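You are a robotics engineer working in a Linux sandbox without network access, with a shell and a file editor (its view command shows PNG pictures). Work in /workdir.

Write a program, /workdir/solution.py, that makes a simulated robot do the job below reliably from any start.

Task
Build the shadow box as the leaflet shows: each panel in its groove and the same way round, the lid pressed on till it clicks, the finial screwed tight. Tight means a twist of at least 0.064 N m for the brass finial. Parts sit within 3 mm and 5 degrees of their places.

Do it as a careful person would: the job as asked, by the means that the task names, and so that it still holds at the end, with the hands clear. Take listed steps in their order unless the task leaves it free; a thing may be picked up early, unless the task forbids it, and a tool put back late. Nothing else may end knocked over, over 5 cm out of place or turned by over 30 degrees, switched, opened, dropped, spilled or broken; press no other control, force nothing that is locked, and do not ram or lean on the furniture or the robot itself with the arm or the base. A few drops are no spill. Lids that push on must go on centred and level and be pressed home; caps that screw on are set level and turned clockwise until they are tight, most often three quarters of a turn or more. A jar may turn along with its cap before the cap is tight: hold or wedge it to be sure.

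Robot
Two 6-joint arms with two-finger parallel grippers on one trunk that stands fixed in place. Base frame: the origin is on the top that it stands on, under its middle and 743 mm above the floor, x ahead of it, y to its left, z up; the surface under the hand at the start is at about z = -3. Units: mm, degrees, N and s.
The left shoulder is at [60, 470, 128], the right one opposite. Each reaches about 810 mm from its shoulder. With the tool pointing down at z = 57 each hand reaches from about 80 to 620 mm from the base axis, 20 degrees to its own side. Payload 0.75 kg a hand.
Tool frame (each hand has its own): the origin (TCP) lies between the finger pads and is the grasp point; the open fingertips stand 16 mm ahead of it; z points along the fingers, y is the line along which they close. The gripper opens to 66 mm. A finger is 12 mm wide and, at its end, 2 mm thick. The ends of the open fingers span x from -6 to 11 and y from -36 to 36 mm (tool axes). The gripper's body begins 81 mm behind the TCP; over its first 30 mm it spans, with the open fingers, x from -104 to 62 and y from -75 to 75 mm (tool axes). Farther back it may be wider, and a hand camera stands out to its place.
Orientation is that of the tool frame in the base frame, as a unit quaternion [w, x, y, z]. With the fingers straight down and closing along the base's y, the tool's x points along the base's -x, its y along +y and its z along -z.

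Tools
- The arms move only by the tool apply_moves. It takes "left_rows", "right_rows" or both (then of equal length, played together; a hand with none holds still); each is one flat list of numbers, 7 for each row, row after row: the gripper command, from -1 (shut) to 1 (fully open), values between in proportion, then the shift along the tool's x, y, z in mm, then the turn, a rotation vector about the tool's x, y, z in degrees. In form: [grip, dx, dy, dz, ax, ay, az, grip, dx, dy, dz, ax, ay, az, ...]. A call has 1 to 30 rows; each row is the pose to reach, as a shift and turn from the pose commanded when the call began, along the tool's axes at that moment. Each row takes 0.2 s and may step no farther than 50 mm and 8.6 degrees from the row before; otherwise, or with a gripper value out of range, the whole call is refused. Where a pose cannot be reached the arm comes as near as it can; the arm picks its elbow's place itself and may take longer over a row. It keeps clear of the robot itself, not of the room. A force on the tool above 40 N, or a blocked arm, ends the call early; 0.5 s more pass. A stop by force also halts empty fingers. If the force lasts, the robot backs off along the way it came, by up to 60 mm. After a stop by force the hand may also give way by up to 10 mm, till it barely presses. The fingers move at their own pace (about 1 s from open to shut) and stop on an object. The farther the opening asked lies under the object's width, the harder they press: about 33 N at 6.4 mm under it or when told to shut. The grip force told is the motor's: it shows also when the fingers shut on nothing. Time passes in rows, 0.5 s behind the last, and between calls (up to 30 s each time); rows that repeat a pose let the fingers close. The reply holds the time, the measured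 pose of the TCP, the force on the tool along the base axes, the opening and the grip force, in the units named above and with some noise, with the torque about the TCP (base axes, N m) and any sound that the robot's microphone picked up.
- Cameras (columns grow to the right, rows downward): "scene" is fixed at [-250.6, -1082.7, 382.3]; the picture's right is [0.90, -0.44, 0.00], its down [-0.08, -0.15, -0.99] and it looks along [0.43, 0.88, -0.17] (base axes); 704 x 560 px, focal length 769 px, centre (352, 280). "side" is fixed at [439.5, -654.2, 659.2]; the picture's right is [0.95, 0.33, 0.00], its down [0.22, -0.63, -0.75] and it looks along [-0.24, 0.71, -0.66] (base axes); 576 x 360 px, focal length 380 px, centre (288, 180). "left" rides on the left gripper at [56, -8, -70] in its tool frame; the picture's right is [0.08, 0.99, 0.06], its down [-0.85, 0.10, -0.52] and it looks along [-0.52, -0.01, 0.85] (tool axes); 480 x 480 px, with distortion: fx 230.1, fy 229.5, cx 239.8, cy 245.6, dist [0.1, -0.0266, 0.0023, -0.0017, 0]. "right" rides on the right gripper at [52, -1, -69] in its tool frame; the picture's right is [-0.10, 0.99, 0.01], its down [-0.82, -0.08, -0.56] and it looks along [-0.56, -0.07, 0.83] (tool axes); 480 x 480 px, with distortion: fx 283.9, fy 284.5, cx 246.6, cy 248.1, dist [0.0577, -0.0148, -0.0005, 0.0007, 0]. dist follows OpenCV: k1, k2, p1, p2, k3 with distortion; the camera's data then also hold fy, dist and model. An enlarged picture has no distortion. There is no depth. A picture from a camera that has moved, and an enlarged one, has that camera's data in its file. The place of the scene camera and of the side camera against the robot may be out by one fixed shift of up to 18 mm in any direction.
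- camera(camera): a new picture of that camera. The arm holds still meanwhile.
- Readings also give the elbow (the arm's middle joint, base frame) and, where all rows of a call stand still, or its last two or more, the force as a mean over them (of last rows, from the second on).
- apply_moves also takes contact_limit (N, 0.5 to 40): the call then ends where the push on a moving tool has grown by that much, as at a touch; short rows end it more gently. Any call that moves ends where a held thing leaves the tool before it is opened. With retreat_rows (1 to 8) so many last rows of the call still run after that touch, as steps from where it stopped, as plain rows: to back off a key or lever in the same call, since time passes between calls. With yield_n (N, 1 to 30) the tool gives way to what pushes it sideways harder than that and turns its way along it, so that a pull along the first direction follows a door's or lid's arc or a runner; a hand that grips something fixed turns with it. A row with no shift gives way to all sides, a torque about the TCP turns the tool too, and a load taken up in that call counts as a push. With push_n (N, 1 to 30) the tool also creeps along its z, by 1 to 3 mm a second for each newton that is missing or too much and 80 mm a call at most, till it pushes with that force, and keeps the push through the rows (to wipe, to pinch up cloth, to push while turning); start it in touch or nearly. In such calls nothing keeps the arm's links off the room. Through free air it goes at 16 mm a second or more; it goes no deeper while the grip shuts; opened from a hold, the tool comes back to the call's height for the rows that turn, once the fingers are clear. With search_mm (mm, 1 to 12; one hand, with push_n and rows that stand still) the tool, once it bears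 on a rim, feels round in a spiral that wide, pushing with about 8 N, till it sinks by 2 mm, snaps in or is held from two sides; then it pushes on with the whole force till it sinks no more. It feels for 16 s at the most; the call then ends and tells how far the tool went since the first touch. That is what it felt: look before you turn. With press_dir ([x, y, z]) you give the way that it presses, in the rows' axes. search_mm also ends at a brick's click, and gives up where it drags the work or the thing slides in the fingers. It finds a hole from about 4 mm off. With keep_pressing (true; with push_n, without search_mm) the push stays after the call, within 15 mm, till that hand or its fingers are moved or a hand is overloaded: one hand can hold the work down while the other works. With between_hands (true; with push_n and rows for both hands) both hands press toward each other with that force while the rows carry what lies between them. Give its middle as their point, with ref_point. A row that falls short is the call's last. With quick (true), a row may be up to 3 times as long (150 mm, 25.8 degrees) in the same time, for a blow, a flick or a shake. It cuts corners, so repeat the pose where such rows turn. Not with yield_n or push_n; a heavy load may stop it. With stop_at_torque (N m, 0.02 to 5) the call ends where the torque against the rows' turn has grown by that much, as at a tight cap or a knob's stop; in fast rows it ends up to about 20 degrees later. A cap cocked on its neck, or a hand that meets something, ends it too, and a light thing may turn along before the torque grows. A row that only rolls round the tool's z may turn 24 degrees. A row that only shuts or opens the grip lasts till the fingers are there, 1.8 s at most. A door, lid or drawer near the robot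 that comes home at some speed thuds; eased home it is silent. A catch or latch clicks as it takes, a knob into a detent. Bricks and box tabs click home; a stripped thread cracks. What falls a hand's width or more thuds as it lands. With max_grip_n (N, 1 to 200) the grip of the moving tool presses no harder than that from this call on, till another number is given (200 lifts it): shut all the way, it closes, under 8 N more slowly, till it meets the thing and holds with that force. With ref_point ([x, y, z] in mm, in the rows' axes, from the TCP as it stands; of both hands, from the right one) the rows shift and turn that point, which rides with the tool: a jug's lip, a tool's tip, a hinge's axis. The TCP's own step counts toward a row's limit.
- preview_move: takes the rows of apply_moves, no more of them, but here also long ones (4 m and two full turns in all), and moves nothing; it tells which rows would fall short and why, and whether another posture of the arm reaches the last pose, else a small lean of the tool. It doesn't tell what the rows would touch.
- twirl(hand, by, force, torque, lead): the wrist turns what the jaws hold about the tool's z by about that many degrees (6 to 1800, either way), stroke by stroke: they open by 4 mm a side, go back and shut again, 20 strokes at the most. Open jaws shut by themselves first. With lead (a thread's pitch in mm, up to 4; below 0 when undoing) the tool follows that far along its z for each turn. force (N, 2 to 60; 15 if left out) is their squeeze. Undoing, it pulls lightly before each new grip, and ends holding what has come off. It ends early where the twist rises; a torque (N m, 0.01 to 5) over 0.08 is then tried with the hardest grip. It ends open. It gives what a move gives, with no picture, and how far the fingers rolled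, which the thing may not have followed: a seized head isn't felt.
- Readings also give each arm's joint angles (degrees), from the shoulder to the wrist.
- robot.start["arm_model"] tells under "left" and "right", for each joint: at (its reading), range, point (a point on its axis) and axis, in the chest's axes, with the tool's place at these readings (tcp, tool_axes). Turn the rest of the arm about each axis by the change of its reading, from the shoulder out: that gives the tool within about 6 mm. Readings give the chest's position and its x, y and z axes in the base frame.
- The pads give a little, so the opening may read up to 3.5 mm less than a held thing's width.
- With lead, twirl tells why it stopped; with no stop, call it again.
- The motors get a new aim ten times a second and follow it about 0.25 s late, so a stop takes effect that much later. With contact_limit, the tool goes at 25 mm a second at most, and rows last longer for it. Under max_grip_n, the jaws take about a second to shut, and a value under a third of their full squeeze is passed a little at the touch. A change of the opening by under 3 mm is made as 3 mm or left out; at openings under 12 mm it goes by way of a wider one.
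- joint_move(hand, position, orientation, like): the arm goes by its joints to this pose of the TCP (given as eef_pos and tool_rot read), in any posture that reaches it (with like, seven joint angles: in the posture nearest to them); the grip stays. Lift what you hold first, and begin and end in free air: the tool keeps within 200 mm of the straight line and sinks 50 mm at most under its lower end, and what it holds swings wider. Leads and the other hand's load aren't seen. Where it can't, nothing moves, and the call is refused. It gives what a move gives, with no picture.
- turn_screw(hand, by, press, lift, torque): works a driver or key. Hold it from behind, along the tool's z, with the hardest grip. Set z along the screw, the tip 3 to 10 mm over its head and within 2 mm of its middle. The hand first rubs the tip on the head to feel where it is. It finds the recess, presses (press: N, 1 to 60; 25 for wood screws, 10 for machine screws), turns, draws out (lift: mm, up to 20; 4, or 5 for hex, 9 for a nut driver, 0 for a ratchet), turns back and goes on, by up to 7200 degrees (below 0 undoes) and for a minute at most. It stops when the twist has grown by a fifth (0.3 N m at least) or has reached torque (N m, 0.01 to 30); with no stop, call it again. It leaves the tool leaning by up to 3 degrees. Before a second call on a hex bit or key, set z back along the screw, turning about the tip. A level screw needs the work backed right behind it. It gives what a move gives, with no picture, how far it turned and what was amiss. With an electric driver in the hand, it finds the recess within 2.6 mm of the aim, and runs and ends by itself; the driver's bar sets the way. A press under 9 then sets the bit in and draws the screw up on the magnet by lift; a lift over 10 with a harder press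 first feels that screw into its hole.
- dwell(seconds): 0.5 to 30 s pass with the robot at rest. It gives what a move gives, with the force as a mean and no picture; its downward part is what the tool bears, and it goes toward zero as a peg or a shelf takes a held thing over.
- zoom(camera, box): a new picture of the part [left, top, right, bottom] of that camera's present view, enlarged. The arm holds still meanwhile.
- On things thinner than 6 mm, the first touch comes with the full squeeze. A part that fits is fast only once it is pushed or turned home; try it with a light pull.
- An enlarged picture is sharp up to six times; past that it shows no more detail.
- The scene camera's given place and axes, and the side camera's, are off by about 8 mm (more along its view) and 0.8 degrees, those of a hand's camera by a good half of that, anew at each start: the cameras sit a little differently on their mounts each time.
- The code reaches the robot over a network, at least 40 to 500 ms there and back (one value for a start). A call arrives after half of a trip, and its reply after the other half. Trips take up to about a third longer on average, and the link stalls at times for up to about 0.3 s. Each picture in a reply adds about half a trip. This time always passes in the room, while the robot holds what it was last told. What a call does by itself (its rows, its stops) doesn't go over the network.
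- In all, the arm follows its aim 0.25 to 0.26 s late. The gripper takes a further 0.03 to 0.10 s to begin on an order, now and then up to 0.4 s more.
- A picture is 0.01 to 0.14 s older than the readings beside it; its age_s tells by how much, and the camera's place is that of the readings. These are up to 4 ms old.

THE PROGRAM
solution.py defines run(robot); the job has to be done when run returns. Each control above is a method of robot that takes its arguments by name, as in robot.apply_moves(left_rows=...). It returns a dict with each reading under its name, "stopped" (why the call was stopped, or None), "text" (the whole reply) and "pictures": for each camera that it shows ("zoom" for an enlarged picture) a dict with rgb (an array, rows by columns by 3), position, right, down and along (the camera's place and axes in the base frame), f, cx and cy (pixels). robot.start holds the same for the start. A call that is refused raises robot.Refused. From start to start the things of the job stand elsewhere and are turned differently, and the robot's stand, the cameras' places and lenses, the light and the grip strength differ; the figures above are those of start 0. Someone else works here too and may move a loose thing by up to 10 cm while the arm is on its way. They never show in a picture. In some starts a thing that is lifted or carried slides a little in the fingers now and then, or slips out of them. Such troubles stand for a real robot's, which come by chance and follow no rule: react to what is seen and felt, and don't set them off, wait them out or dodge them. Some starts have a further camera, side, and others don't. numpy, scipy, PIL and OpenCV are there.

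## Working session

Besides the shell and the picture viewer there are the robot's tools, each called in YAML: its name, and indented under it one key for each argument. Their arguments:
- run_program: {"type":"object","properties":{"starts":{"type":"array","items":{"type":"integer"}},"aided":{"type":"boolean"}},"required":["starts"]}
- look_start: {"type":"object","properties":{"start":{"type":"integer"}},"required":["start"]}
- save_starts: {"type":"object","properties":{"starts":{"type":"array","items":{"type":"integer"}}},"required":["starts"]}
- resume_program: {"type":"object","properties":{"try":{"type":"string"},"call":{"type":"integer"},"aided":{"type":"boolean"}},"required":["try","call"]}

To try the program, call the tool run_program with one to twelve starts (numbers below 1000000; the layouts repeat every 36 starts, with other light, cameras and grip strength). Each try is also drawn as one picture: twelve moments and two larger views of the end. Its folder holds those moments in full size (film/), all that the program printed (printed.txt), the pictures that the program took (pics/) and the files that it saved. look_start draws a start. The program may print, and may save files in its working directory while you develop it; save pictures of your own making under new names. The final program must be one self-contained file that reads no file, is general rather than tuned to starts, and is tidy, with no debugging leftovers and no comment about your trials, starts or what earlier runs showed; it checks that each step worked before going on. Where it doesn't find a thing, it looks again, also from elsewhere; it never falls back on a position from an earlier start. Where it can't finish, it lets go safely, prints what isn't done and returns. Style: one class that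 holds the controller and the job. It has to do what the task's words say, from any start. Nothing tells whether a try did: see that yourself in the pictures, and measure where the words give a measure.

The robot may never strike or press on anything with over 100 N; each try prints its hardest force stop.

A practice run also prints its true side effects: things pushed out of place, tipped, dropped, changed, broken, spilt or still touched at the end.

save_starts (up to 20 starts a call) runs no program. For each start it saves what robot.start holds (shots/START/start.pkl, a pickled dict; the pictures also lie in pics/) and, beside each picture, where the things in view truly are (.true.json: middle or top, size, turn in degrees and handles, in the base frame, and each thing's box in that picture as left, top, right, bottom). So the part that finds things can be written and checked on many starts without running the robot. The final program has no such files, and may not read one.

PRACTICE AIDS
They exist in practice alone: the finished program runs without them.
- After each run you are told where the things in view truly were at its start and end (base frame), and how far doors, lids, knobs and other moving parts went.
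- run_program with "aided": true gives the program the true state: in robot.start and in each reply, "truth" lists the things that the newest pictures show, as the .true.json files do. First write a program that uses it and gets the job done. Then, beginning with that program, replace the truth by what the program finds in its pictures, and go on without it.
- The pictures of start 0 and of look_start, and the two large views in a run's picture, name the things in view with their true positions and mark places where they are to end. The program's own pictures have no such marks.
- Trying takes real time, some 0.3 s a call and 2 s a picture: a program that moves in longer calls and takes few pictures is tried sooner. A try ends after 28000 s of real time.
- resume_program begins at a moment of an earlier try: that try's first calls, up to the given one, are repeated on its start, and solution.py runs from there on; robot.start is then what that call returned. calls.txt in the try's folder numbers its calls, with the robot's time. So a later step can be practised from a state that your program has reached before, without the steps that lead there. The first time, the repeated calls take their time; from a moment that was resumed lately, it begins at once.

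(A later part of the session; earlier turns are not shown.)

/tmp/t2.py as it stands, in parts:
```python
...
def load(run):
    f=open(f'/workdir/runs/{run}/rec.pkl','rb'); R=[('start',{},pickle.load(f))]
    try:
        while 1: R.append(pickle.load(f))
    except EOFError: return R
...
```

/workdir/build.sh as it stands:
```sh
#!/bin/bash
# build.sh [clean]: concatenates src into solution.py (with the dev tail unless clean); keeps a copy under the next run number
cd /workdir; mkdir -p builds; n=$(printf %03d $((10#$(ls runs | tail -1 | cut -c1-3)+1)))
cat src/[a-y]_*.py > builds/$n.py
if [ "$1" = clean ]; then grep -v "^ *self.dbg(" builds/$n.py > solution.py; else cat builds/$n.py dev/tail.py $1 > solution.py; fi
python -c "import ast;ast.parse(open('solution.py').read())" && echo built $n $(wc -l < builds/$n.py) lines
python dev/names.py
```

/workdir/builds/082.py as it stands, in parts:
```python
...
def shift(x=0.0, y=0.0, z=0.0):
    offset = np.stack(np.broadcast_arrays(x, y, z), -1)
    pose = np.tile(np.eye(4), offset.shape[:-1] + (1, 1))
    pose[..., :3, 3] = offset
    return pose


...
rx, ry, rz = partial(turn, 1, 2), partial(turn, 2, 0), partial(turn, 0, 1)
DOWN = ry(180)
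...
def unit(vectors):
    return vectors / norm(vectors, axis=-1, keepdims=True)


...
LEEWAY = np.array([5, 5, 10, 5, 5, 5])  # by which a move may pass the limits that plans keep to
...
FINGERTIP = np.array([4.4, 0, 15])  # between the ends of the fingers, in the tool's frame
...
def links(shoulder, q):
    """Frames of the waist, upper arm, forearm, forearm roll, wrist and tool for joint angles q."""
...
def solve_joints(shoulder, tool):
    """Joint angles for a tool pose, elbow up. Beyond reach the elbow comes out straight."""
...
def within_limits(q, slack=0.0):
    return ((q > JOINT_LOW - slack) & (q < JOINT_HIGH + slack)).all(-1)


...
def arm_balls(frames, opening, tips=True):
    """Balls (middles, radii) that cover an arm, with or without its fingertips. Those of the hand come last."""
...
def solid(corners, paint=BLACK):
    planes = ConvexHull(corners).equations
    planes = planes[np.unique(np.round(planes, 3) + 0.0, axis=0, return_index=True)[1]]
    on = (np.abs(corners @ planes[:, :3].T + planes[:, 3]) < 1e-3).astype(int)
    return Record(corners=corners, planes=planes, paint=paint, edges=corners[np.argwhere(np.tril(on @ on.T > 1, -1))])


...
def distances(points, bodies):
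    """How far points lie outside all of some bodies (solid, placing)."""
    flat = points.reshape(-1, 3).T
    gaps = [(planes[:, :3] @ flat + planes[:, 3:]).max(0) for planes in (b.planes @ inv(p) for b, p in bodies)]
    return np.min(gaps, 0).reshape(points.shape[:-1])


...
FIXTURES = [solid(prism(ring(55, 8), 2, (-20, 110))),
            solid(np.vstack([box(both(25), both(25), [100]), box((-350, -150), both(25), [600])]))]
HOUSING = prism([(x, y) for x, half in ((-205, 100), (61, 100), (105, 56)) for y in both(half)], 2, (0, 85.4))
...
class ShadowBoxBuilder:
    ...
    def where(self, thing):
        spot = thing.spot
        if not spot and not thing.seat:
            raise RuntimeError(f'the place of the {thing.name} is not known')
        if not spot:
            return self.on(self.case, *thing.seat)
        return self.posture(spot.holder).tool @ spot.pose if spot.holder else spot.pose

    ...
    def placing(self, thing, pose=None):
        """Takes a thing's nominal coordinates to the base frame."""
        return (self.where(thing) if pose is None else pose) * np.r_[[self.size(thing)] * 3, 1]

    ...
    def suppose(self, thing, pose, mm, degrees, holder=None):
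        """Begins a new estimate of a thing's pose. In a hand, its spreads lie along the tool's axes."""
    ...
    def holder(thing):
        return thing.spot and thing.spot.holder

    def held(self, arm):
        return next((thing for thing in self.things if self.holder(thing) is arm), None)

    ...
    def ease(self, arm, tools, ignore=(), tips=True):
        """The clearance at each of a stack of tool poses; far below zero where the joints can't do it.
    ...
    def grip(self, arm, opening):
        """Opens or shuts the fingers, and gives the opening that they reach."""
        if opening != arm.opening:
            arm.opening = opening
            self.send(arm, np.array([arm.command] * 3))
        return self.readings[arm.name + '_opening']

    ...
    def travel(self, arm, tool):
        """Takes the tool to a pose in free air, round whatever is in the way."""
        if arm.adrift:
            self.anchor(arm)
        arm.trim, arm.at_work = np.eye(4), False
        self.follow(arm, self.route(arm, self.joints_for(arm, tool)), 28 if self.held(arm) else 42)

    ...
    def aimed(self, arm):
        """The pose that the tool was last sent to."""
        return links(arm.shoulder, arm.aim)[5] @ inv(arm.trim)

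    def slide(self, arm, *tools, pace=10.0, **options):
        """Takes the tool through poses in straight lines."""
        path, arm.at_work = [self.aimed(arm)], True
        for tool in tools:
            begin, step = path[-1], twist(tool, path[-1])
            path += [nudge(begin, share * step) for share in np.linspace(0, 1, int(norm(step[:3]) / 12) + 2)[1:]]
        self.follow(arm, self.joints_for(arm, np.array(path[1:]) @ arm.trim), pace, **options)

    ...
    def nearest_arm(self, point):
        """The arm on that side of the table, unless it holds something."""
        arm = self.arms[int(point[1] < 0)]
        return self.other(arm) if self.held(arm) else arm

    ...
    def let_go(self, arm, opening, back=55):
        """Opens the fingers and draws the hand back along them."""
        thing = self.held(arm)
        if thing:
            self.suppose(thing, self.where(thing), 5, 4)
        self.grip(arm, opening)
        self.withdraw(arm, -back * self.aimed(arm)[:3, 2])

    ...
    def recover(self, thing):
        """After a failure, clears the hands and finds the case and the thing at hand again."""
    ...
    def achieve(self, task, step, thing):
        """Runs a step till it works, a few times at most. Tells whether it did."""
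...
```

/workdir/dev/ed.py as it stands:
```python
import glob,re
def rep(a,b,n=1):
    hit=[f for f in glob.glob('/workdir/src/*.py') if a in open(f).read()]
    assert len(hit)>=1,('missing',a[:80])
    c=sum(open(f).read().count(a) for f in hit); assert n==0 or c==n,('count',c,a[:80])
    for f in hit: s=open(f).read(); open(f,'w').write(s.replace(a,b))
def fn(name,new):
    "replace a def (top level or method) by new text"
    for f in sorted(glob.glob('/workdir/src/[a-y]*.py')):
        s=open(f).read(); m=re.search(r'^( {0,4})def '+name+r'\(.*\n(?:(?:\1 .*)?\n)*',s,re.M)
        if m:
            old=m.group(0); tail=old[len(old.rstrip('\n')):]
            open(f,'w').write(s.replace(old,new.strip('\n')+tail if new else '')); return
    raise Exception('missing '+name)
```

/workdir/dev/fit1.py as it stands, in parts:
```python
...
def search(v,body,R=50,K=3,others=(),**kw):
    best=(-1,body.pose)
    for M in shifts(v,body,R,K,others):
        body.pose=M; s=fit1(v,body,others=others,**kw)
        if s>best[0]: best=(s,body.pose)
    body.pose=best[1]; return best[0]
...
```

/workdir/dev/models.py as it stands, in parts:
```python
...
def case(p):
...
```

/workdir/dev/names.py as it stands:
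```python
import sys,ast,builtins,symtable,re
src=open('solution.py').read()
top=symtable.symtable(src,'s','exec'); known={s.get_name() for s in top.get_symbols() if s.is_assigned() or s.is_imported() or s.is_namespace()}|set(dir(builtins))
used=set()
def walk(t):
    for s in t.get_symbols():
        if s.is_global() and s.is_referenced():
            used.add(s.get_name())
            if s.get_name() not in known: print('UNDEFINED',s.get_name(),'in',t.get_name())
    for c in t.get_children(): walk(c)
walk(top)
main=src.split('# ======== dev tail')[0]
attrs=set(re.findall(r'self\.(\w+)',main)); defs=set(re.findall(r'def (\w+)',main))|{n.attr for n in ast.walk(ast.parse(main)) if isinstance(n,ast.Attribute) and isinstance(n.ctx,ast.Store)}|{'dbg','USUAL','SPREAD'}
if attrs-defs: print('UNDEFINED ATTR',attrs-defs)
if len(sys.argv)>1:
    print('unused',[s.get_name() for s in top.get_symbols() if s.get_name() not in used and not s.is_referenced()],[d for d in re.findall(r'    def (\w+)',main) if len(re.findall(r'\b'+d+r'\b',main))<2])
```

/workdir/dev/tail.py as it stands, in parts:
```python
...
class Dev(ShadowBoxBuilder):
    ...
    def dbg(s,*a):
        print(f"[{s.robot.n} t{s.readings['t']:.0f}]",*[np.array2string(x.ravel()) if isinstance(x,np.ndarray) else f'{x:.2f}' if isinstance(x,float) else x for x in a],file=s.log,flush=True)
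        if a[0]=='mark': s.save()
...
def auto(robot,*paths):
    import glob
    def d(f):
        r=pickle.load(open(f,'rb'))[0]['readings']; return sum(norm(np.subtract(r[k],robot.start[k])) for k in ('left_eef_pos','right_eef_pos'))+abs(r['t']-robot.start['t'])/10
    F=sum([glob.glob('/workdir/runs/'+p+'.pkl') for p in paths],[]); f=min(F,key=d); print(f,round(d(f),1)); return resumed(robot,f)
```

```bash
cd /workdir && for r in runs/08[23]_*; do ./lg $(basename $r) "fit_finial" 32 " see " | cut -c1-180; done
```

```text
== 082_start281
[23] > fit_finial
[23] > stand_finial
[24] plan 2300.36 33.00 120 112.50 2184.54 33.16
[25] plan 2099.60 28.00 120 137.50 1958.78 33.16
[26] plan 861.67 43.00 90 80.00 779.65 20.19
[27] plan 937.57 38.00 90 142.50 793.06 20.19
[28] plan 252.25 48 90 117 132.85 24.00
[28] place [375 430 7.6] 0.79
[28] > pick left finial
[38] approach [-0.3 0.3 -0.2 -0.2] [-0.2 -0.6 0.3 0.1] [-0.5 -0.8 0.4 0.1] [0 -0.4 -0.4 0.]
[39] grip 30.00
[43] approach [0.1 -0.5 1.1 -0.2] [-0.3 0 0.5 0.3]
[46] > find finial
[63] > stand_finial
[64] plan -10.55 33.00 54 -11.00 0.00 4.55
[65] plan 14.45 28.00 54 14.00 0.00 4.55
[66] plan 518.08 43.00 90 117.50 396.91 36.71
[67] plan 438.73 38.00 90 142.50 292.55 36.71
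[68] plan 91.00 48 90 90 0.00 10.00
[69] place [375 430 8.5] 1.21
[69] > pick left finial
[79] approach [0.3 -0.3 -0.2 -0.2] [0.8 0.4 0.2 -0.2] [0.6 -0.2 0.3 0.1] [0.3 0 0.6 0.1]
[80] grip 19.40
[84] approach [-1.1 0.5 1.3 -0.2] [-0.1 -0.6 0.2 0.]
[87] > find finial
[103] > stand_finial
[104] plan 16.67 33.00 54 -11.00 24.11 35.65
[105] plan 41.67 28.00 54 14.00 24.11 35.65
[106] plan 97.54 43.00 90 97.50 0.00 0.35
[107] plan 122.54 38.00 90 122.50 0.00 0.35
[108] plan 91.00 48 90 90 0.00 10.00
[109] place [375 430 8.4] 1.21
== 083_start285
[23] > fit_finial
[23] > stand_finial
[24] plan 1128.90 33.00 54 36.50 1088.68 37.14
[25] plan 1086.14 28.00 60 77.50 1005.09 35.50
[26] plan 3393.83 43.00 90 117.50 3274.33 20.00
[27] plan 3258.26 38.00 90 142.50 3113.76 20.00
[28] plan 273.96 48 90 117 153.26 37.00
[28] place [375 430 2.9] 1.22
[28] > pick left finial
[38] approach [-1.1 -0.4 -1 -0.2] [-0.1 -0.5 0 0.] [0.1 -0.3 0.5 0.1] [0.3 0.2 1.6 0.]
[39] grip 17.70
[43] approach [-1.5 -0.4 1.5 -0.3] [-0.3 0 0.2 0.1]
[46] > find finial
[62] > pick left finial
[71] approach [0.2 -0.4 0.7 0.3] [0.2 -1 0.9 0.1] [-0.5 -0.2 0.5 -0.2] [-0.3 0.1 0 -0.3]
[72] grip 17.40
[89] hover [1.1 0.1 1.1 0.1] [-0.6 0.6 1.4 0.1] [0.5 -0.5 -1.3 0.]
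[89] mark [0.6 -0.6 8.7]
[91] low [0.2 0.2 4.5]
[93] mark [0 -1 4.3]
[93] > screw_finial
[94] rolled 0.02 [0.9 0.6 10.4] [199.1 0.8 156.4]
[95] rolled 0.02 [1.3 2.5 9.] [200.8 1.6 155.6]
[96] rolled 0.08 [0.4 -0.1 3.1] [200.8 0 155.4]
[105] hover [0.2 -0.2 -0.7 -0.1]
[106] grip 17.40
[110] rolled 0.05 [-0.4 -1.3 8.9] [201.3 0.7 158.]
[111] rolled 0.08 [-1.1 -1.2 8.9] [199.8 0.5 157.2]
[112] rolled 0.06 [-0.6 0.8 9.8] [199.6 1.8 157.3]
[121] hover [-0.1 0.5 0.9 -0.1]
[122] grip 17.10
[126] rolled 0.07 [-0.4 0.2 10.3] [200.4 1.5 158.4]
```

```bash
cd /workdir && cat > dev/x.py <<'E'

def run(robot):
    B=auto(robot,'081_start*/state44?'); B.tried=[]; f=B.finial; r=np.random.default_rng(int(robot.start['t']))
    if not B.achieve('take',B.take_finial,f): return
    for kind in 'base board case base board mast'.split():
        a=B.holder(f)
        bod={'base':[(solid(.905*HOUSING-[0,0,20]),shift(60,470*s)) for s in (1,-1)],'board':[(b.hull,B.placing(b)) for b in B.boards],'case':[(B.case.solids[0],B.placing(B.case))],'mast':[(FIXTURES[0],np.eye(4))]}
        P=shift(r.uniform(20,400,9000),a.side*r.uniform(20,480,9000),B.table+21); g=distances(P[:,:3,3]-[0,0,14],bod[kind]); P=P[abs(g-45)<6]
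        d=np.array([distances(P[:,:3,3]+e-[0,0,14],bod[kind])-distances(P[:,:3,3]-[0,0,14],bod[kind]) for e in np.eye(3)[:2]])
        P=P@rz(np.degrees(np.arctan2(d[1],d[0]))); T=P@ry(35)@DOWN@shift(z=-10)
        ok=np.nonzero((B.ease(a,T)>2)&(B.ease(a,T@shift(z=-40))>15))[0]
        if not len(ok): print('skip',kind); continue
        t=T[ok[0]]
        try: B.travel(a,shift(z=45)@t); B.slide(a,t); B.let_go(a,40)
        except RuntimeError as e: print('harness',str(e)[:60])
        B.attempt=1; B.recover(f)
        try:
            p=B.where(f)[:3,3]; gap=distances(p[None],bod[kind])[0]; u=unit(np.array([distances(p[None]+e,bod[kind])[0]-gap for e in np.eye(3)])*[1,1,0]); a=B.nearest_arm(p)
            def at(k): return shift(*(p+k*u)[:2],B.table+5)@rz(np.degrees(np.arctan2(u[1],u[0])))@ry(32)@DOWN@shift(*-FINGERTIP)
            B.grip(a,8)
            if 14<gap<90 and B.ease(a,np.array([at(30),at(28-gap)]),[f]).min()>-1 and B.ease(a,shift(z=50)@at(30)[None],[f])>8:
                B.travel(a,shift(z=50)@at(30)); B.slide(a,at(30),at(28-gap),pace=6); B.slide(a,shift(z=50)@at(40)); B.suppose(f,shift(*-u*(gap-10))@B.where(f),5,5)
            B.recover(f)
        except RuntimeError as e: print('harness',str(e)[:60]); B.recover(f)
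        p=B.where(f)[:3,3]; n=B.robot.n; B.dbg('TEST',kind)
        ok=B.achieve('take',B.take_finial,f); print(kind,p,'gap',distances(p[None],sum(bod.values(),[])),ok,n,B.robot.n)
        if not ok: return
E
./build.sh dev/x.py
```

```text
built 084 2225 lines
```

resume_program:
  try: "081_start279"
  call: 442

```text
start 279: the program ran to its end; ended at 2892 s after 797 calls; force stops 0; side effects: shadow finial is still touched; picture: runs/084_start279/film.png
truly, at the start (base frame, mm): grooved case middle [242.0, 0.0, 49.0], turned -90.0 degrees; sky panel middle [292.0, 249.0, 46.0], turned 101.0 degrees; hills panel middle [213.0, 233.0, 46.0], turned 101.0 degrees; village panel middle [311.0, -249.0, 46.0], turned 85.0 degrees; forest panel middle [252.0, 241.0, 46.0], turned 101.0 degrees; stag panel middle [211.0, -241.0, 46.0], turned 85.0 degrees; clear pane middle [261.0, -245.0, 46.0], turned 85.0 degrees; gabled lid middle [119.0, -216.0, 32.0], turned -58.0 degrees; brass finial middle [167.0, 348.0, 2.0], turned 45.0 degrees; shadow box leaflet middle [480.0, -84.0, 124.0], turned -92.0 degrees; slotted board middle [236.0, -243.0, 0.0], turned -95.0 degrees; panel board middle [208.0, 232.0, 0.0], turned -79.0 degrees
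truly, at the end (base frame, mm): grooved case middle [199.0, 5.0, 49.0], turned 1.0 degrees; sky panel middle [199.0, 33.0, 55.0], turned 1.0 degrees; hills panel middle [198.0, 22.0, 55.0], turned 1.0 degrees; village panel middle [200.0, 11.0, 55.0], turned 2.0 degrees; forest panel middle [199.0, 0.0, 55.0], turned 1.0 degrees; stag panel middle [199.0, -11.0, 55.0], turned 1.0 degrees; clear pane middle [200.0, -22.0, 55.0], turned 1.0 degrees; gabled lid middle [199.0, 5.0, 125.0], turned -179.0 degrees; brass finial middle [369.0, 386.0, 41.0], turned 7.0 degrees; panel board middle [207.0, 234.0, 0.0], turned -78.0 degrees; slotted board middle [236.0, -244.0, 0.0], turned -95.0 degrees; shadow box leaflet middle [480.0, -84.0, 124.0], turned -92.0 degrees
/workdir/runs/081_start279/state442.pkl 0.4
take: stopped in row 5 (left hand): the held thing left the tool; the commanded pose is now the measured one
base [183.3 431.   -1. ] gap [28.2] True 649 702
board [308.3 355.6  -1.3] gap [13.8] True 766 778
case [196.1  68.3  -1. ] gap [21.8] True 840 932
base [185.5 464.8  -0.5] gap [30.4] True 996 1049
board [307.4 358.5  -1.4] gap [16.7] True 1109 1121
mast [21.7 63.6 -1.4] gap [16.2] True 1187 1239
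```

resume_program:
  try: "081_start281"
  call: 444

```text
start 281: the program ran to its end; ended at 2730 s after 896 calls; force stops 0; side effects: shadow finial is still touched; picture: runs/085_start281/film.png
truly, at the start (base frame, mm): grooved case middle [295.0, 73.0, 55.0], turned 159.0 degrees; sky panel middle [231.0, -285.0, 52.0], turned 57.0 degrees; hills panel middle [344.0, 252.0, 52.0], turned -105.0 degrees; village panel middle [264.0, 274.0, 52.0], turned 75.0 degrees; forest panel middle [188.0, -257.0, 52.0], turned -123.0 degrees; stag panel middle [304.0, 263.0, 52.0], turned -106.0 degrees; clear pane middle [145.0, -229.0, 52.0], turned -123.0 degrees; gabled lid middle [406.0, 234.0, 40.0], turned -105.0 degrees; brass finial middle [202.0, 299.0, 6.0], turned -162.0 degrees; shadow box leaflet middle [543.0, -92.0, 129.0], turned -106.0 degrees; panel board middle [349.0, 250.0, 5.0], turned 75.0 degrees; slotted board middle [210.0, -271.0, 5.0], turned 57.0 degrees
truly, at the end (base frame, mm): grooved case middle [164.0, -14.0, 55.0], turned -179.0 degrees; sky panel middle [165.0, -42.0, 62.0], turned -179.0 degrees; hills panel middle [164.0, -31.0, 62.0], turned -179.0 degrees; village panel middle [165.0, -20.0, 62.0], turned -179.0 degrees; forest panel middle [163.0, -8.0, 62.0], turned -178.0 degrees; stag panel middle [164.0, 3.0, 62.0], turned -178.0 degrees; clear pane middle [164.0, 14.0, 62.0], turned 2.0 degrees; gabled lid middle [164.0, -14.0, 135.0], turned 1.0 degrees; brass finial middle [24.0, 59.0, 48.0], turned -101.0 degrees; slotted board middle [209.0, -272.0, 5.0], turned 58.0 degrees; panel board middle [349.0, 250.0, 5.0], turned 75.0 degrees; shadow box leaflet middle [543.0, -92.0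, 129.0], turned -106.0 degrees
/workdir/runs/081_start281/state444.pkl 0.6
take: stopped in row 6 (left hand): the held thing left the tool; the commanded pose is now the measured one
take: the finial is not between the fingers
base [172.5 432.8   3.6] gap [17.5] True 644 735
board [202.9 198.9   5.6] gap [15.] True 804 895
case [245.7  52.7   3.9] gap [15.6] True 956 1009
base [144.2 390.9   4. ] gap [12.5] True 1067 1119
board [199.8 191.3   3.9] gap [15.8] True 1189 1201
take: left hand out of reach, approached as far as the arm can: row 1 (row 1: the arm would meet the robot's body; short by 3.0 mm and 0.0 degrees)
take: left hand out of reach, approached as far as the arm can: row 2 (row 2: the arm would meet the robot's body; short by 4.0 mm and 0.0 degrees)
take: left hand out of reach, approached as far as the arm can: row 2 (row 2: the arm would meet the robot's body; short by 7.0 mm and 0.0 degrees)
take: left hand out of reach, approached as far as the arm can: row 3 (row 3: the arm would meet the robot's body; short by 10.0 mm and 0.0 degrees)
take: left hand out of reach, approached as far as the arm can: row 3 (row 3: the arm would meet the robot's body; short by 7.0 mm and 0.0 degrees)
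take: left hand out of reach, approached as far as the arm can: row 3 (row 3: the arm would meet the robot's body; short by 8.0 mm and 0.0 degrees)
take: left hand out of reach, approached as far as the arm can: row 3 (row 3: the arm would meet the robot's body; short by 8.0 mm and 0.0 degrees)
take: left hand out of reach, approached as far as the arm can: row 3 (row 3: the arm would meet the robot's body; short by 8.0 mm and 0.0 degrees)
take: left hand out of reach, approached as far as the arm can: row 2 (row 2: the arm would meet the robot's body; short by 3.0 mm and 0.0 degrees)
take: left hand out of reach, approached as far as the arm can: row 3 (row 3: the arm would meet the robot's body; short by 8.0 mm and 0.0 degrees)
mast [19.2 61.8  5.2] gap [13.6] False 1267 1340
```

resume_program:
  try: "081_start285"
  call: 445

```text
start 285: the program ran to its end; ended at 2436 s after 716 calls; force stops 0; side effects: shadow finial is still touched; picture: runs/086_start285/film.png
truly, at the start (base frame, mm): grooved case middle [257.0, 3.0, 47.0], turned -82.0 degrees; sky panel middle [359.0, 247.0, 44.0], turned -102.0 degrees; hills panel middle [173.0, -233.0, 44.0], turned 68.0 degrees; village panel middle [405.0, 236.0, 44.0], turned 78.0 degrees; forest panel middle [313.0, 257.0, 44.0], turned -102.0 degrees; stag panel middle [208.0, -246.0, 44.0], turned -111.0 degrees; clear pane middle [243.0, -260.0, 44.0], turned -111.0 degrees; gabled lid middle [41.0, -275.0, 28.0], turned -107.0 degrees; brass finial middle [175.0, 332.0, 3.0], turned -35.0 degrees; slotted board middle [336.0, 252.0, 1.0], turned -102.0 degrees; shadow box leaflet middle [489.0, -27.0, 126.0], turned -103.0 degrees; panel board middle [169.0, -231.0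, 1.0], turned -112.0 degrees
truly, at the end (base frame, mm): grooved case middle [202.0, -5.0, 47.0], turned -1.0 degrees; sky panel middle [203.0, 21.0, 53.0], turned -1.0 degrees; hills panel middle [202.0, 11.0, 53.0], turned -1.0 degrees; village panel middle [202.0, 0.0, 53.0], turned -1.0 degrees; forest panel middle [202.0, -10.0, 53.0], turned -1.0 degrees; stag panel middle [202.0, -21.0, 53.0], turned -1.0 degrees; clear pane middle [202.0, -31.0, 53.0], turned 179.0 degrees; gabled lid middle [202.0, -5.0, 120.0], turned 179.0 degrees; brass finial middle [32.0, 56.0, 51.0], turned 148.0 degrees; panel board middle [168.0, -232.0, 1.0], turned -112.0 degrees; slotted board middle [333.0, 253.0, 1.0], turned -102.0 degrees; shadow box leaflet middle [489.0, -27.0, 126.0], turned -103.0 degrees
/workdir/runs/081_start285/state445.pkl 0.5
base [172.9 417.1  -0.9] gap [17.9] True 558 609
board [175.4 163.1  -1.1] gap [36.5] True 666 678
case [149.9  81.9  -0.9] gap [40.8] True 734 789
harness stopped in row 9 (left hand): the held thing left the tool; 
take: the finial is no longer where it was
base [173.1 504.8   3.2] gap [18.1] True 841 967
board [197.8 176.6  -0.7] gap [17.8] True 1036 1048
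take: left hand out of reach, approached as far as the arm can: row 2 (row 2: the arm would meet the robot's body; short by 8.0 mm and 1.0 degrees)
take: left hand out of reach, approached as far as the arm can: row 2 (row 2: the arm would meet the robot's body; short by 6.0 mm and 0.0 degrees)
take: left hand out of reach, approached as far as the arm can: row 2 (row 2: the arm would meet the robot's body; short by 7.0 mm and 1.0 degrees)
take: left hand out of reach, approached as far as the arm can: row 2 (row 2: the arm would meet the robot's body; short by 7.0 mm and 0.0 degrees)
take: left hand out of reach, approached as far as the arm can: row 2 (row 2: the arm would meet the robot's body; short by 9.0 mm and 1.0 degrees)
take: left hand out of reach, approached as far as the arm can: row 2 (row 2: the arm would meet the robot's body; short by 6.0 mm and 1.0 degrees)
take: left hand out of reach, approached as far as the arm can: row 2 (row 2: the arm would meet the robot's body; short by 3.0 mm and 0.0 degrees)
take: left hand out of reach, approached as far as the arm can: row 2 (row 2: the arm would meet the robot's body; short by 4.0 mm and 0.0 degrees)
take: left hand out of reach, approached as far as the arm can: row 2 (row 2: the arm would meet the robot's body; short by 6.0 mm and 0.0 degrees)
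take: left hand out of reach, approached as far as the arm can: row 2 (row 2: the arm would meet the robot's body; short by 5.0 mm and 0.0 degrees)
mast [30.1 58.4 -0.7] gap [14.7] False 1109 1161
```

```bash
cd /workdir && ./lg 086_start285 "TEST mast" 30 " see " | cut -c1-220; cat > v/t.py <<'E'
import pickle,numpy as np
for r in '085_start281','086_start285':
    f=open(f'runs/{r}/rec.pkl','rb'); pickle.load(f); L=[]
    while 1:
        try: L.append(pickle.load(f))
        except EOFError: break
    k=[i for i,l in enumerate(L) if 'body' in l[2]['text']][0]
    for n,kw,o in L[k-3:k+9]: print(n,len(kw.get('left_rows',[]))//7,o.get('left_eef_pos'),o.get('left_tool_rot'),'body' in o['text'])
E
./py v/t.py; cp dev/x.py dev/x_fin.py; cat > dev/x.py <<'E'

def run(robot):
    import re
    home=shift(252,288,332)@DOWN
    robot.joint_move(hand='left',position=[252,288,332],orientation=[0,0,1,0],like=robot.start['left_joint angles'])
    robot.joint_move(hand='right',position=[252,-288,332],orientation=[0,0,1,0],like=robot.start['right_joint angles'])
    opening=20
    for yaw in 0,45,90:
        for tilt,roll in (0,0),(0,90),(0,180),(30,0):
          out=[]
          for z in 0,40,80,120,160,200,250:
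            d=np.arange(175,26,-5.)
            tools=shift(0,0,z)@rz(yaw)@shift(d)@ry(tilt)@rz(roll)@DOWN
            st_=inv(home)@tools
            rows=np.c_[np.full(len(d),opening/33-1),st_[:,:3,3],Rotation.from_matrix(st_[:,:3,:3]).as_rotvec(degrees=True)]
            t=robot.preview_move(left_rows=rows.ravel().tolist())['text']
            m=re.search(r'\(row (\d+): ([^;]*); short by ([\d.]+) mm',t)
            if m and 'body' in m[2]:
                i=int(m[1])-1; sh=np.array([60,470,128.]); p,r=arm_balls(links(sh,solve_joints(sh,tools[i])),opening)
                out.append(f'{d[i]+float(m[3]):.0f}({(distances(p,[(b,np.eye(4)) for b in FIXTURES[:2]])-r).min()+float(m[3]):.0f})')
            else: out.append('?' if m else '-')
          print(yaw,tilt,roll,*out)
E
./build.sh dev/x.py
```

```text
== 086_start285
[1109] TEST mast
[1109] > stand_finial
[1110] plan 124.58 33.00 36 22.50 98.48 36.00
[1111] plan 149.58 28.00 36 47.50 98.48 36.00
[1112] plan 10232.17 43.00 90 60.00 10163.17 90.00
[1113] plan 10257.17 38.00 90 85.00 10163.17 90.00
[1114] plan 152.71 48 0 117 32.01 37.00
[1115] place [400 405 1.1] 3.36
[1115] > pick left finial
[1125] approach [0.3 -0.6 0.6 0.1] [0.1 -0.5 0.6 0.1] [-0.1 -0.2 0.4 -0.2] [-1.3 1.3 1.2 -0.1]
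[1126] grip 17.70
[1127] TEXT ["left hand out of reach, approached as far as the arm can: row 2 (row 2: the arm would meet the robot's body; short by 8.0 mm and 1.0 degrees)"]
[1127] FAIL pick left hand out of reach, approached as far as the arm can: row 2 (row 2: the arm would meet the robot's body; short by 8.0 mm and 1.0 degrees)
[1127] FAIL stand_finial left hand out of reach, approached as far as the arm can: row 2 (row 2: the arm would meet the robot's body; short by 8.0 mm and 1.0 degrees)
[1127] > recover finial
[1127] > clear_hands
[1129] TEXT ["left hand out of reach, approached as far as the arm can: row 2 (row 2: the arm would meet the robot's body; short by 6.0 mm and 0.0 degrees)"]
[1129] FAIL clear_hands left hand out of reach, approached as far as the arm can: row 2 (row 2: the arm would meet the robot's body; short by 6.0 mm and 0.0 degrees)
[1129] FAIL recover left hand out of reach, approached as far as the arm can: row 2 (row 2: the arm would meet the robot's body; short by 6.0 mm and 0.0 degrees)
[1129] > recover finial
[1129] > clear_hands
[1131] TEXT ["left hand out of reach, approached as far as the arm can: row 2 (row 2: the arm would meet the robot's body; short by 7.0 mm and 1.0 degrees)"]
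[1131] FAIL clear_hands left hand out of reach, approached as far as the arm can: row 2 (row 2: the arm would meet the robot's body; short by 7.0 mm and 1.0 degrees)
[1131] FAIL recover left hand out of reach, approached as far as the arm can: row 2 (row 2: the arm would meet the robot's body; short by 7.0 mm and 1.0 degrees)
[1131] > recover finial
[1131] > clear_hands
[1133] TEXT ["left hand out of reach, approached as far as the arm can: row 2 (row 2: the arm would meet the robot's body; short by 7.0 mm and 0.0 degrees)"]
[1133] FAIL clear_hands left hand out of reach, approached as far as the arm can: row 2 (row 2: the arm would meet the robot's body; short by 7.0 mm and 0.0 degrees)
[1133] FAIL recover left hand out of reach, approached as far as the arm can: row 2 (row 2: the arm would meet the robot's body; short by 7.0 mm and 0.0 degrees)
[1133] > recover finial
apply_moves 3 [37.6, 69.3, 22.0] [-0.266, -0.522, 0.789, -0.183] False
apply_moves 3 [37.7, 63.6, 17.4] [-0.267, -0.521, 0.789, -0.187] False
apply_moves 3 [34.4, 62.8, 17.4] [-0.268, -0.518, 0.79, -0.187] False
apply_moves 9 [34.2, 62.7, 17.6] [-0.265, -0.518, 0.792, -0.184] True
apply_moves 3 [34.3, 61.6, 18.3] [-0.266, -0.517, 0.792, -0.188] False
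apply_moves 5 [34.2, 65.0, 18.6] [-0.262, -0.52, 0.793, -0.18] True
apply_moves 3 [34.6, 65.3, 18.6] [-0.262, -0.52, 0.793, -0.179] False
apply_moves 5 [35.1, 66.6, 20.8] [-0.259, -0.521, 0.793, -0.178] True
apply_moves 3 [35.2, 67.4, 20.5] [-0.261, -0.521, 0.793, -0.175] False
apply_moves 5 [35.8, 68.2, 27.3] [-0.26, -0.523, 0.792, -0.178] True
apply_moves 3 [34.3, 69.5, 27.1] [-0.261, -0.522, 0.794, -0.173] False
apply_moves 5 [35.0, 71.0, 51.7] [-0.261, -0.521, 0.794, -0.175] False
apply_moves 3 [45.9, 66.1, 16.1] [-0.257, -0.531, 0.785, -0.189] False
apply_moves 3 [45.1, 60.9, 10.9] [-0.255, -0.533, 0.785, -0.188] False
apply_moves 3 [42.5, 59.8, 10.9] [-0.257, -0.531, 0.785, -0.188] False
apply_moves 9 [42.4, 60.9, 12.1] [-0.253, -0.532, 0.787, -0.185] True
apply_moves 3 [42.8, 59.8, 12.5] [-0.254, -0.534, 0.785, -0.186] False
apply_moves 5 [42.1, 62.0, 15.0] [-0.253, -0.533, 0.786, -0.182] True
apply_moves 3 [41.5, 61.3, 15.6] [-0.256, -0.534, 0.785, -0.182] False
apply_moves 5 [41.3, 63.6, 17.2] [-0.252, -0.534, 0.787, -0.178] True
apply_moves 3 [41.7, 62.5, 18.0] [-0.255, -0.536, 0.784, -0.18] False
apply_moves 5 [41.4, 64.6, 20.6] [-0.254, -0.534, 0.787, -0.177] True
apply_moves 3 [41.9, 64.2, 20.8] [-0.253, -0.535, 0.786, -0.178] False
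apply_moves 5 [41.1, 66.2, 20.8] [-0.252, -0.537, 0.786, -0.172] True
built 087 2225 lines
```

resume_program:
  try: "081_start285"
  call: 445

```text
start 285: the program ran to its end; ended at 1025 s after 86 calls; force stops 0; side effects: none; picture: runs/087_start285/film.png
truly, at the start (base frame, mm): grooved case middle [257.0, 3.0, 47.0], turned -82.0 degrees; sky panel middle [359.0, 247.0, 44.0], turned -102.0 degrees; hills panel middle [173.0, -233.0, 44.0], turned 68.0 degrees; village panel middle [405.0, 236.0, 44.0], turned 78.0 degrees; forest panel middle [313.0, 257.0, 44.0], turned -102.0 degrees; stag panel middle [208.0, -246.0, 44.0], turned -111.0 degrees; clear pane middle [243.0, -260.0, 44.0], turned -111.0 degrees; gabled lid middle [41.0, -275.0, 28.0], turned -107.0 degrees; brass finial middle [175.0, 332.0, 3.0], turned -35.0 degrees; slotted board middle [336.0, 252.0, 1.0], turned -102.0 degrees; shadow box leaflet middle [489.0, -27.0, 126.0], turned -103.0 degrees; panel board middle [169.0, -231.0, 1.0], turned -112.0 degrees
truly, at the end (base frame, mm): grooved case middle [202.0, -5.0, 47.0], turned -1.0 degrees; sky panel middle [203.0, 21.0, 53.0], turned -1.0 degrees; hills panel middle [202.0, 11.0, 53.0], turned -1.0 degrees; village panel middle [202.0, 0.0, 53.0], turned -1.0 degrees; forest panel middle [202.0, -10.0, 53.0], turned -1.0 degrees; stag panel middle [202.0, -21.0, 53.0], turned -1.0 degrees; clear pane middle [202.0, -31.0, 53.0], turned 179.0 degrees; gabled lid middle [202.0, -5.0, 120.0], turned 179.0 degrees; brass finial middle [175.0, 332.0, 3.0], turned -35.0 degrees; slotted board middle [333.0, 253.0, 1.0], turned -102.0 degrees; panel board middle [168.0, -232.0, 1.0],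 turned -112.0 degrees; shadow box leaflet middle [489.0, -27.0, 126.0], turned -103.0 degrees
0 0 0 96(-36) 73(-21) 61(-19) 47(-18) 33(-19) - -
0 0 90 109(-26) ? ? ? ? ? ?
0 0 180 ? ? ? ? ? ? ?
0 30 0 55(-27) 70(5) 50(-11) - - - -
45 0 0 96(-36) 77(-23) 63(-18) 40(-22) - - -
45 0 90 ? ? ? ? ? ? ?
45 0 180 137(-29) 120(-13) 109(-8) 94(-5) 75(-4) - -
45 30 0 55(-27) 70(5) 50(-11) 33(-2) - - -
90 0 0 ? ? ? ? ? ? ?
90 0 90 ? ? ? ? ? ? ?
90 0 180 134(-32) 134(-5) 126(-13) 108(-9) 50(-5) 46(-9) 40(-13)
90 30 0 ? ? ? ? ? ? ?
```

```bash
cd /workdir && cat > v/e.py <<'E'
from ed import *
fn('withdraw','''
    def withdraw(self, arm, step):
        """Takes the tool along a straight step as far as the joints go; if the robot is in the way, straight back."""
        tools = shift(*np.outer(step, np.linspace(0, 1, 12))) @ self.aimed(arm)
        reached = np.cumprod(within_limits(solve_joints(arm.shoulder, tools @ arm.trim), LEEWAY)).sum()
        try:
            if reached:
                self.slide(arm, tools[reached - 1], pace=10 if self.held(arm) else 15)
        except RuntimeError as stop:
            if "robot's body" not in str(stop):
                raise
            self.slide(arm, self.aimed(arm) @ shift(z=-norm(step)))
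''')
E
./py v/e.py; ls runs/085_start281/state1[23]*.pkl runs/086_start285/state1[01]*.pkl | tr '\n' ' '; cat > dev/x.py <<'E'

def run(robot):
    B=auto(robot,'085_start281/state12??','086_start285/state10??'); B.attempt=1; B.recover(B.finial)
    print(B.achieve('fin',B.fit_finial,B.finial) and B.achieve('screw',B.screw_finial,B.finial))
E
./build.sh dev/x.py; grep -B8 "TEST mast" runs/085_start281/log.txt runs/086_start285/log.txt | grep recover
```

```text
runs/085_start281/state1205.pkl runs/085_start281/state1237.pkl runs/085_start281/state1285.pkl runs/085_start281/state1287.pkl runs/085_start281/state1289.pkl runs/085_start281/state1291.pkl runs/085_start281/state1300.pkl runs/085_start281/state1308.pkl runs/085_start281/state1316.pkl runs/085_start281/state1324.pkl runs/085_start281/state1332.pkl runs/086_start285/state1006.pkl runs/086_start285/state1052.pkl runs/086_start285/state1084.pkl runs/086_start285/state1127.pkl runs/086_start285/state1129.pkl runs/086_start285/state1131.pkl runs/086_start285/state1133.pkl runs/086_start285/state1135.pkl runs/086_start285/state1137.pkl runs/086_start285/state1139.pkl runs/086_start285/state1145.pkl runs/086_start285/state1153.pkl built 088 2230 lines
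runs/085_start281/log.txt-[1237 t2545] > recover finial cpu 145 scale 1.0320
runs/086_start285/log.txt-[1084 t2308] > recover finial cpu 113 scale 0.9437
```

resume_program:
  try: "085_start281"
  call: 1237

```text
start 281: the program ran to its end; ended at 3456 s after 442 calls; force stops 0; side effects: none; picture: runs/088_start281/film.png
truly, at the start (base frame, mm): grooved case middle [295.0, 73.0, 55.0], turned 159.0 degrees; sky panel middle [231.0, -285.0, 52.0], turned 57.0 degrees; hills panel middle [344.0, 252.0, 52.0], turned -105.0 degrees; village panel middle [264.0, 274.0, 52.0], turned 75.0 degrees; forest panel middle [188.0, -257.0, 52.0], turned -123.0 degrees; stag panel middle [304.0, 263.0, 52.0], turned -106.0 degrees; clear pane middle [145.0, -229.0, 52.0], turned -123.0 degrees; gabled lid middle [406.0, 234.0, 40.0], turned -105.0 degrees; brass finial middle [202.0, 299.0, 6.0], turned -162.0 degrees; shadow box leaflet middle [543.0, -92.0, 129.0], turned -106.0 degrees; panel board middle [349.0, 250.0, 5.0], turned 75.0 degrees; slotted board middle [210.0, -271.0, 5.0], turned 57.0 degrees
truly, at the end (base frame, mm): grooved case middle [164.0, -12.0, 55.0], turned -179.0 degrees; sky panel middle [165.0, -40.0, 62.0], turned -179.0 degrees; hills panel middle [164.0, -29.0, 62.0], turned -179.0 degrees; village panel middle [165.0, -17.0, 62.0], turned -179.0 degrees; forest panel middle [164.0, -6.0, 62.0], turned -179.0 degrees; stag panel middle [164.0, 5.0, 62.0], turned -179.0 degrees; clear pane middle [164.0, 17.0, 62.0], turned 1.0 degrees; gabled lid middle [164.0, -12.0, 135.0], turned 1.0 degrees; brass finial middle [164.0, -12.0, 169.0], turned -49.0 degrees; slotted board middle [209.0, -272.0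, 5.0], turned 58.0 degrees; shadow box leaflet middle [543.0, -92.0, 129.0], turned -106.0 degrees; panel board middle [347.0, 251.0, 5.0], turned 75.0 degrees
/workdir/runs/085_start281/state1237.pkl 2.0
fin: stopped in row 9 (left hand): the held thing left the tool; the commanded pose is now the measured one
fin: stopped in row 6 (left hand): the held thing left the tool; the commanded pose is now the measured one
fin: the finial is not between the fingers
True
```

resume_program:
  try: "086_start285"
  call: 1084

```text
start 285: the program ran to its end; ended at 2832 s after 230 calls; force stops 0; side effects: none; picture: runs/089_start285/film.png
truly, at the start (base frame, mm): grooved case middle [257.0, 3.0, 47.0], turned -82.0 degrees; sky panel middle [359.0, 247.0, 44.0], turned -102.0 degrees; hills panel middle [173.0, -233.0, 44.0], turned 68.0 degrees; village panel middle [405.0, 236.0, 44.0], turned 78.0 degrees; forest panel middle [313.0, 257.0, 44.0], turned -102.0 degrees; stag panel middle [208.0, -246.0, 44.0], turned -111.0 degrees; clear pane middle [243.0, -260.0, 44.0], turned -111.0 degrees; gabled lid middle [41.0, -275.0, 28.0], turned -107.0 degrees; brass finial middle [175.0, 332.0, 3.0], turned -35.0 degrees; slotted board middle [336.0, 252.0, 1.0], turned -102.0 degrees; shadow box leaflet middle [489.0, -27.0, 126.0], turned -103.0 degrees; panel board middle [169.0, -231.0, 1.0], turned -112.0 degrees
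truly, at the end (base frame, mm): grooved case middle [201.0, -4.0, 47.0], turned -2.0 degrees; sky panel middle [203.0, 22.0, 53.0], turned -2.0 degrees; hills panel middle [202.0, 11.0, 53.0], turned -2.0 degrees; village panel middle [202.0, 1.0, 53.0], turned -2.0 degrees; forest panel middle [201.0, -9.0, 53.0], turned -2.0 degrees; stag panel middle [201.0, -20.0, 53.0], turned -2.0 degrees; clear pane middle [201.0, -31.0, 53.0], turned 178.0 degrees; gabled lid middle [201.0, -4.0, 120.0], turned 178.0 degrees; brass finial middle [201.0, -4.0, 151.0], turned -8.0 degrees; panel board middle [168.0, -232.0, 1.0], turned -112.0 degrees; shadow box leaflet middle [489.0, -27.0, 126.0], turned -103.0 degrees; slotted board middle [333.0, 253.0, 1.0], turned -102.0 degrees
/workdir/runs/086_start285/state1084.pkl 1.0
True
```

```bash
cd /workdir && grep -E "grip|FAIL (pick|stand|fit)|> stand" runs/088_start281/log.txt | cut -c1-70 | head -20; ./build.sh; cat v/snug.py
```

```text
[1266 t2611] > stand_finial cpu 7 scale 1.0320
[1283 t2639]   grip 19.00
[1308 t2686] > stand_finial cpu 14 scale 1.0321
[1325 t2724]   grip 19.00
[1326 t2727] FAIL pick stopped in row 9 (left hand): the held thing le
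[1326 t2727] FAIL stand_finial stopped in row 9 (left hand): the held 
[1326 t2727] FAIL fit_finial stopped in row 9 (left hand): the held th
[1355 t2782] > stand_finial cpu 22 scale 1.0321
[1371 t2808]   grip 19.00
[1373 t2813] FAIL stand_finial stopped in row 6 (left hand): the held 
[1373 t2813] FAIL fit_finial stopped in row 6 (left hand): the held th
[1401 t2864] > stand_finial cpu 30 scale 1.0321
[1418 t2891]   grip 19.00
[1442 t2935] > stand_finial cpu 37 scale 1.0321
[1458 t2968]   grip 0.00
[1458 t2968] FAIL pick the finial is not between the fingers
[1458 t2968] FAIL stand_finial the finial is not between the fingers
[1458 t2968] FAIL fit_finial the finial is not between the fingers
[1488 t3035] > stand_finial cpu 48 scale 1.0321
[1505 t3063]   grip 19.00
built 090 2230 lines
import re,glob,sys
from rec import *
for d in sorted(sum([glob.glob(f'/workdir/runs/{a}*') for a in sys.argv[1:]],[])):
    L=open(d+'/log.txt').read()
    rolled=[float(x) for x in re.findall(r'rolled (\S+)',L)]
    sn=re.findall(r'\[(\d+) t\d+\] snug \[([^\]]*)\]',L)
    if not sn: continue
    st,R=load(d.split('/')[-1]); s=''
    for n,x in sn[-1:]:
        n=int(n); k=len(x.split())-2; a='left' if 'left_rows' in R[n-1][1] else 'right'
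        q=[R[i][2][a+'_joint angles'][6] for i in range(n-k-1,n)]
        s+=' '.join(f"{R[i][2][a+'_wrist_torque'][2]*100:.0f}/{dq:.1f}" for i,dq in zip(range(n-k,n),-np.diff(q)))
    print(d[-12:],f'n{len(rolled)} free {np.median(rolled):.2f} max {max(rolled):.2f}','snugs',len(sn),'stops',L.count('torque grew'),'|',s,'| seat',re.findall(r'seat \[[^\]]* (\S+) ?\]',L)[-1], set(re.findall(r'heard: (\w+)',L[L.find('> screw_finial'):])) or '')
```

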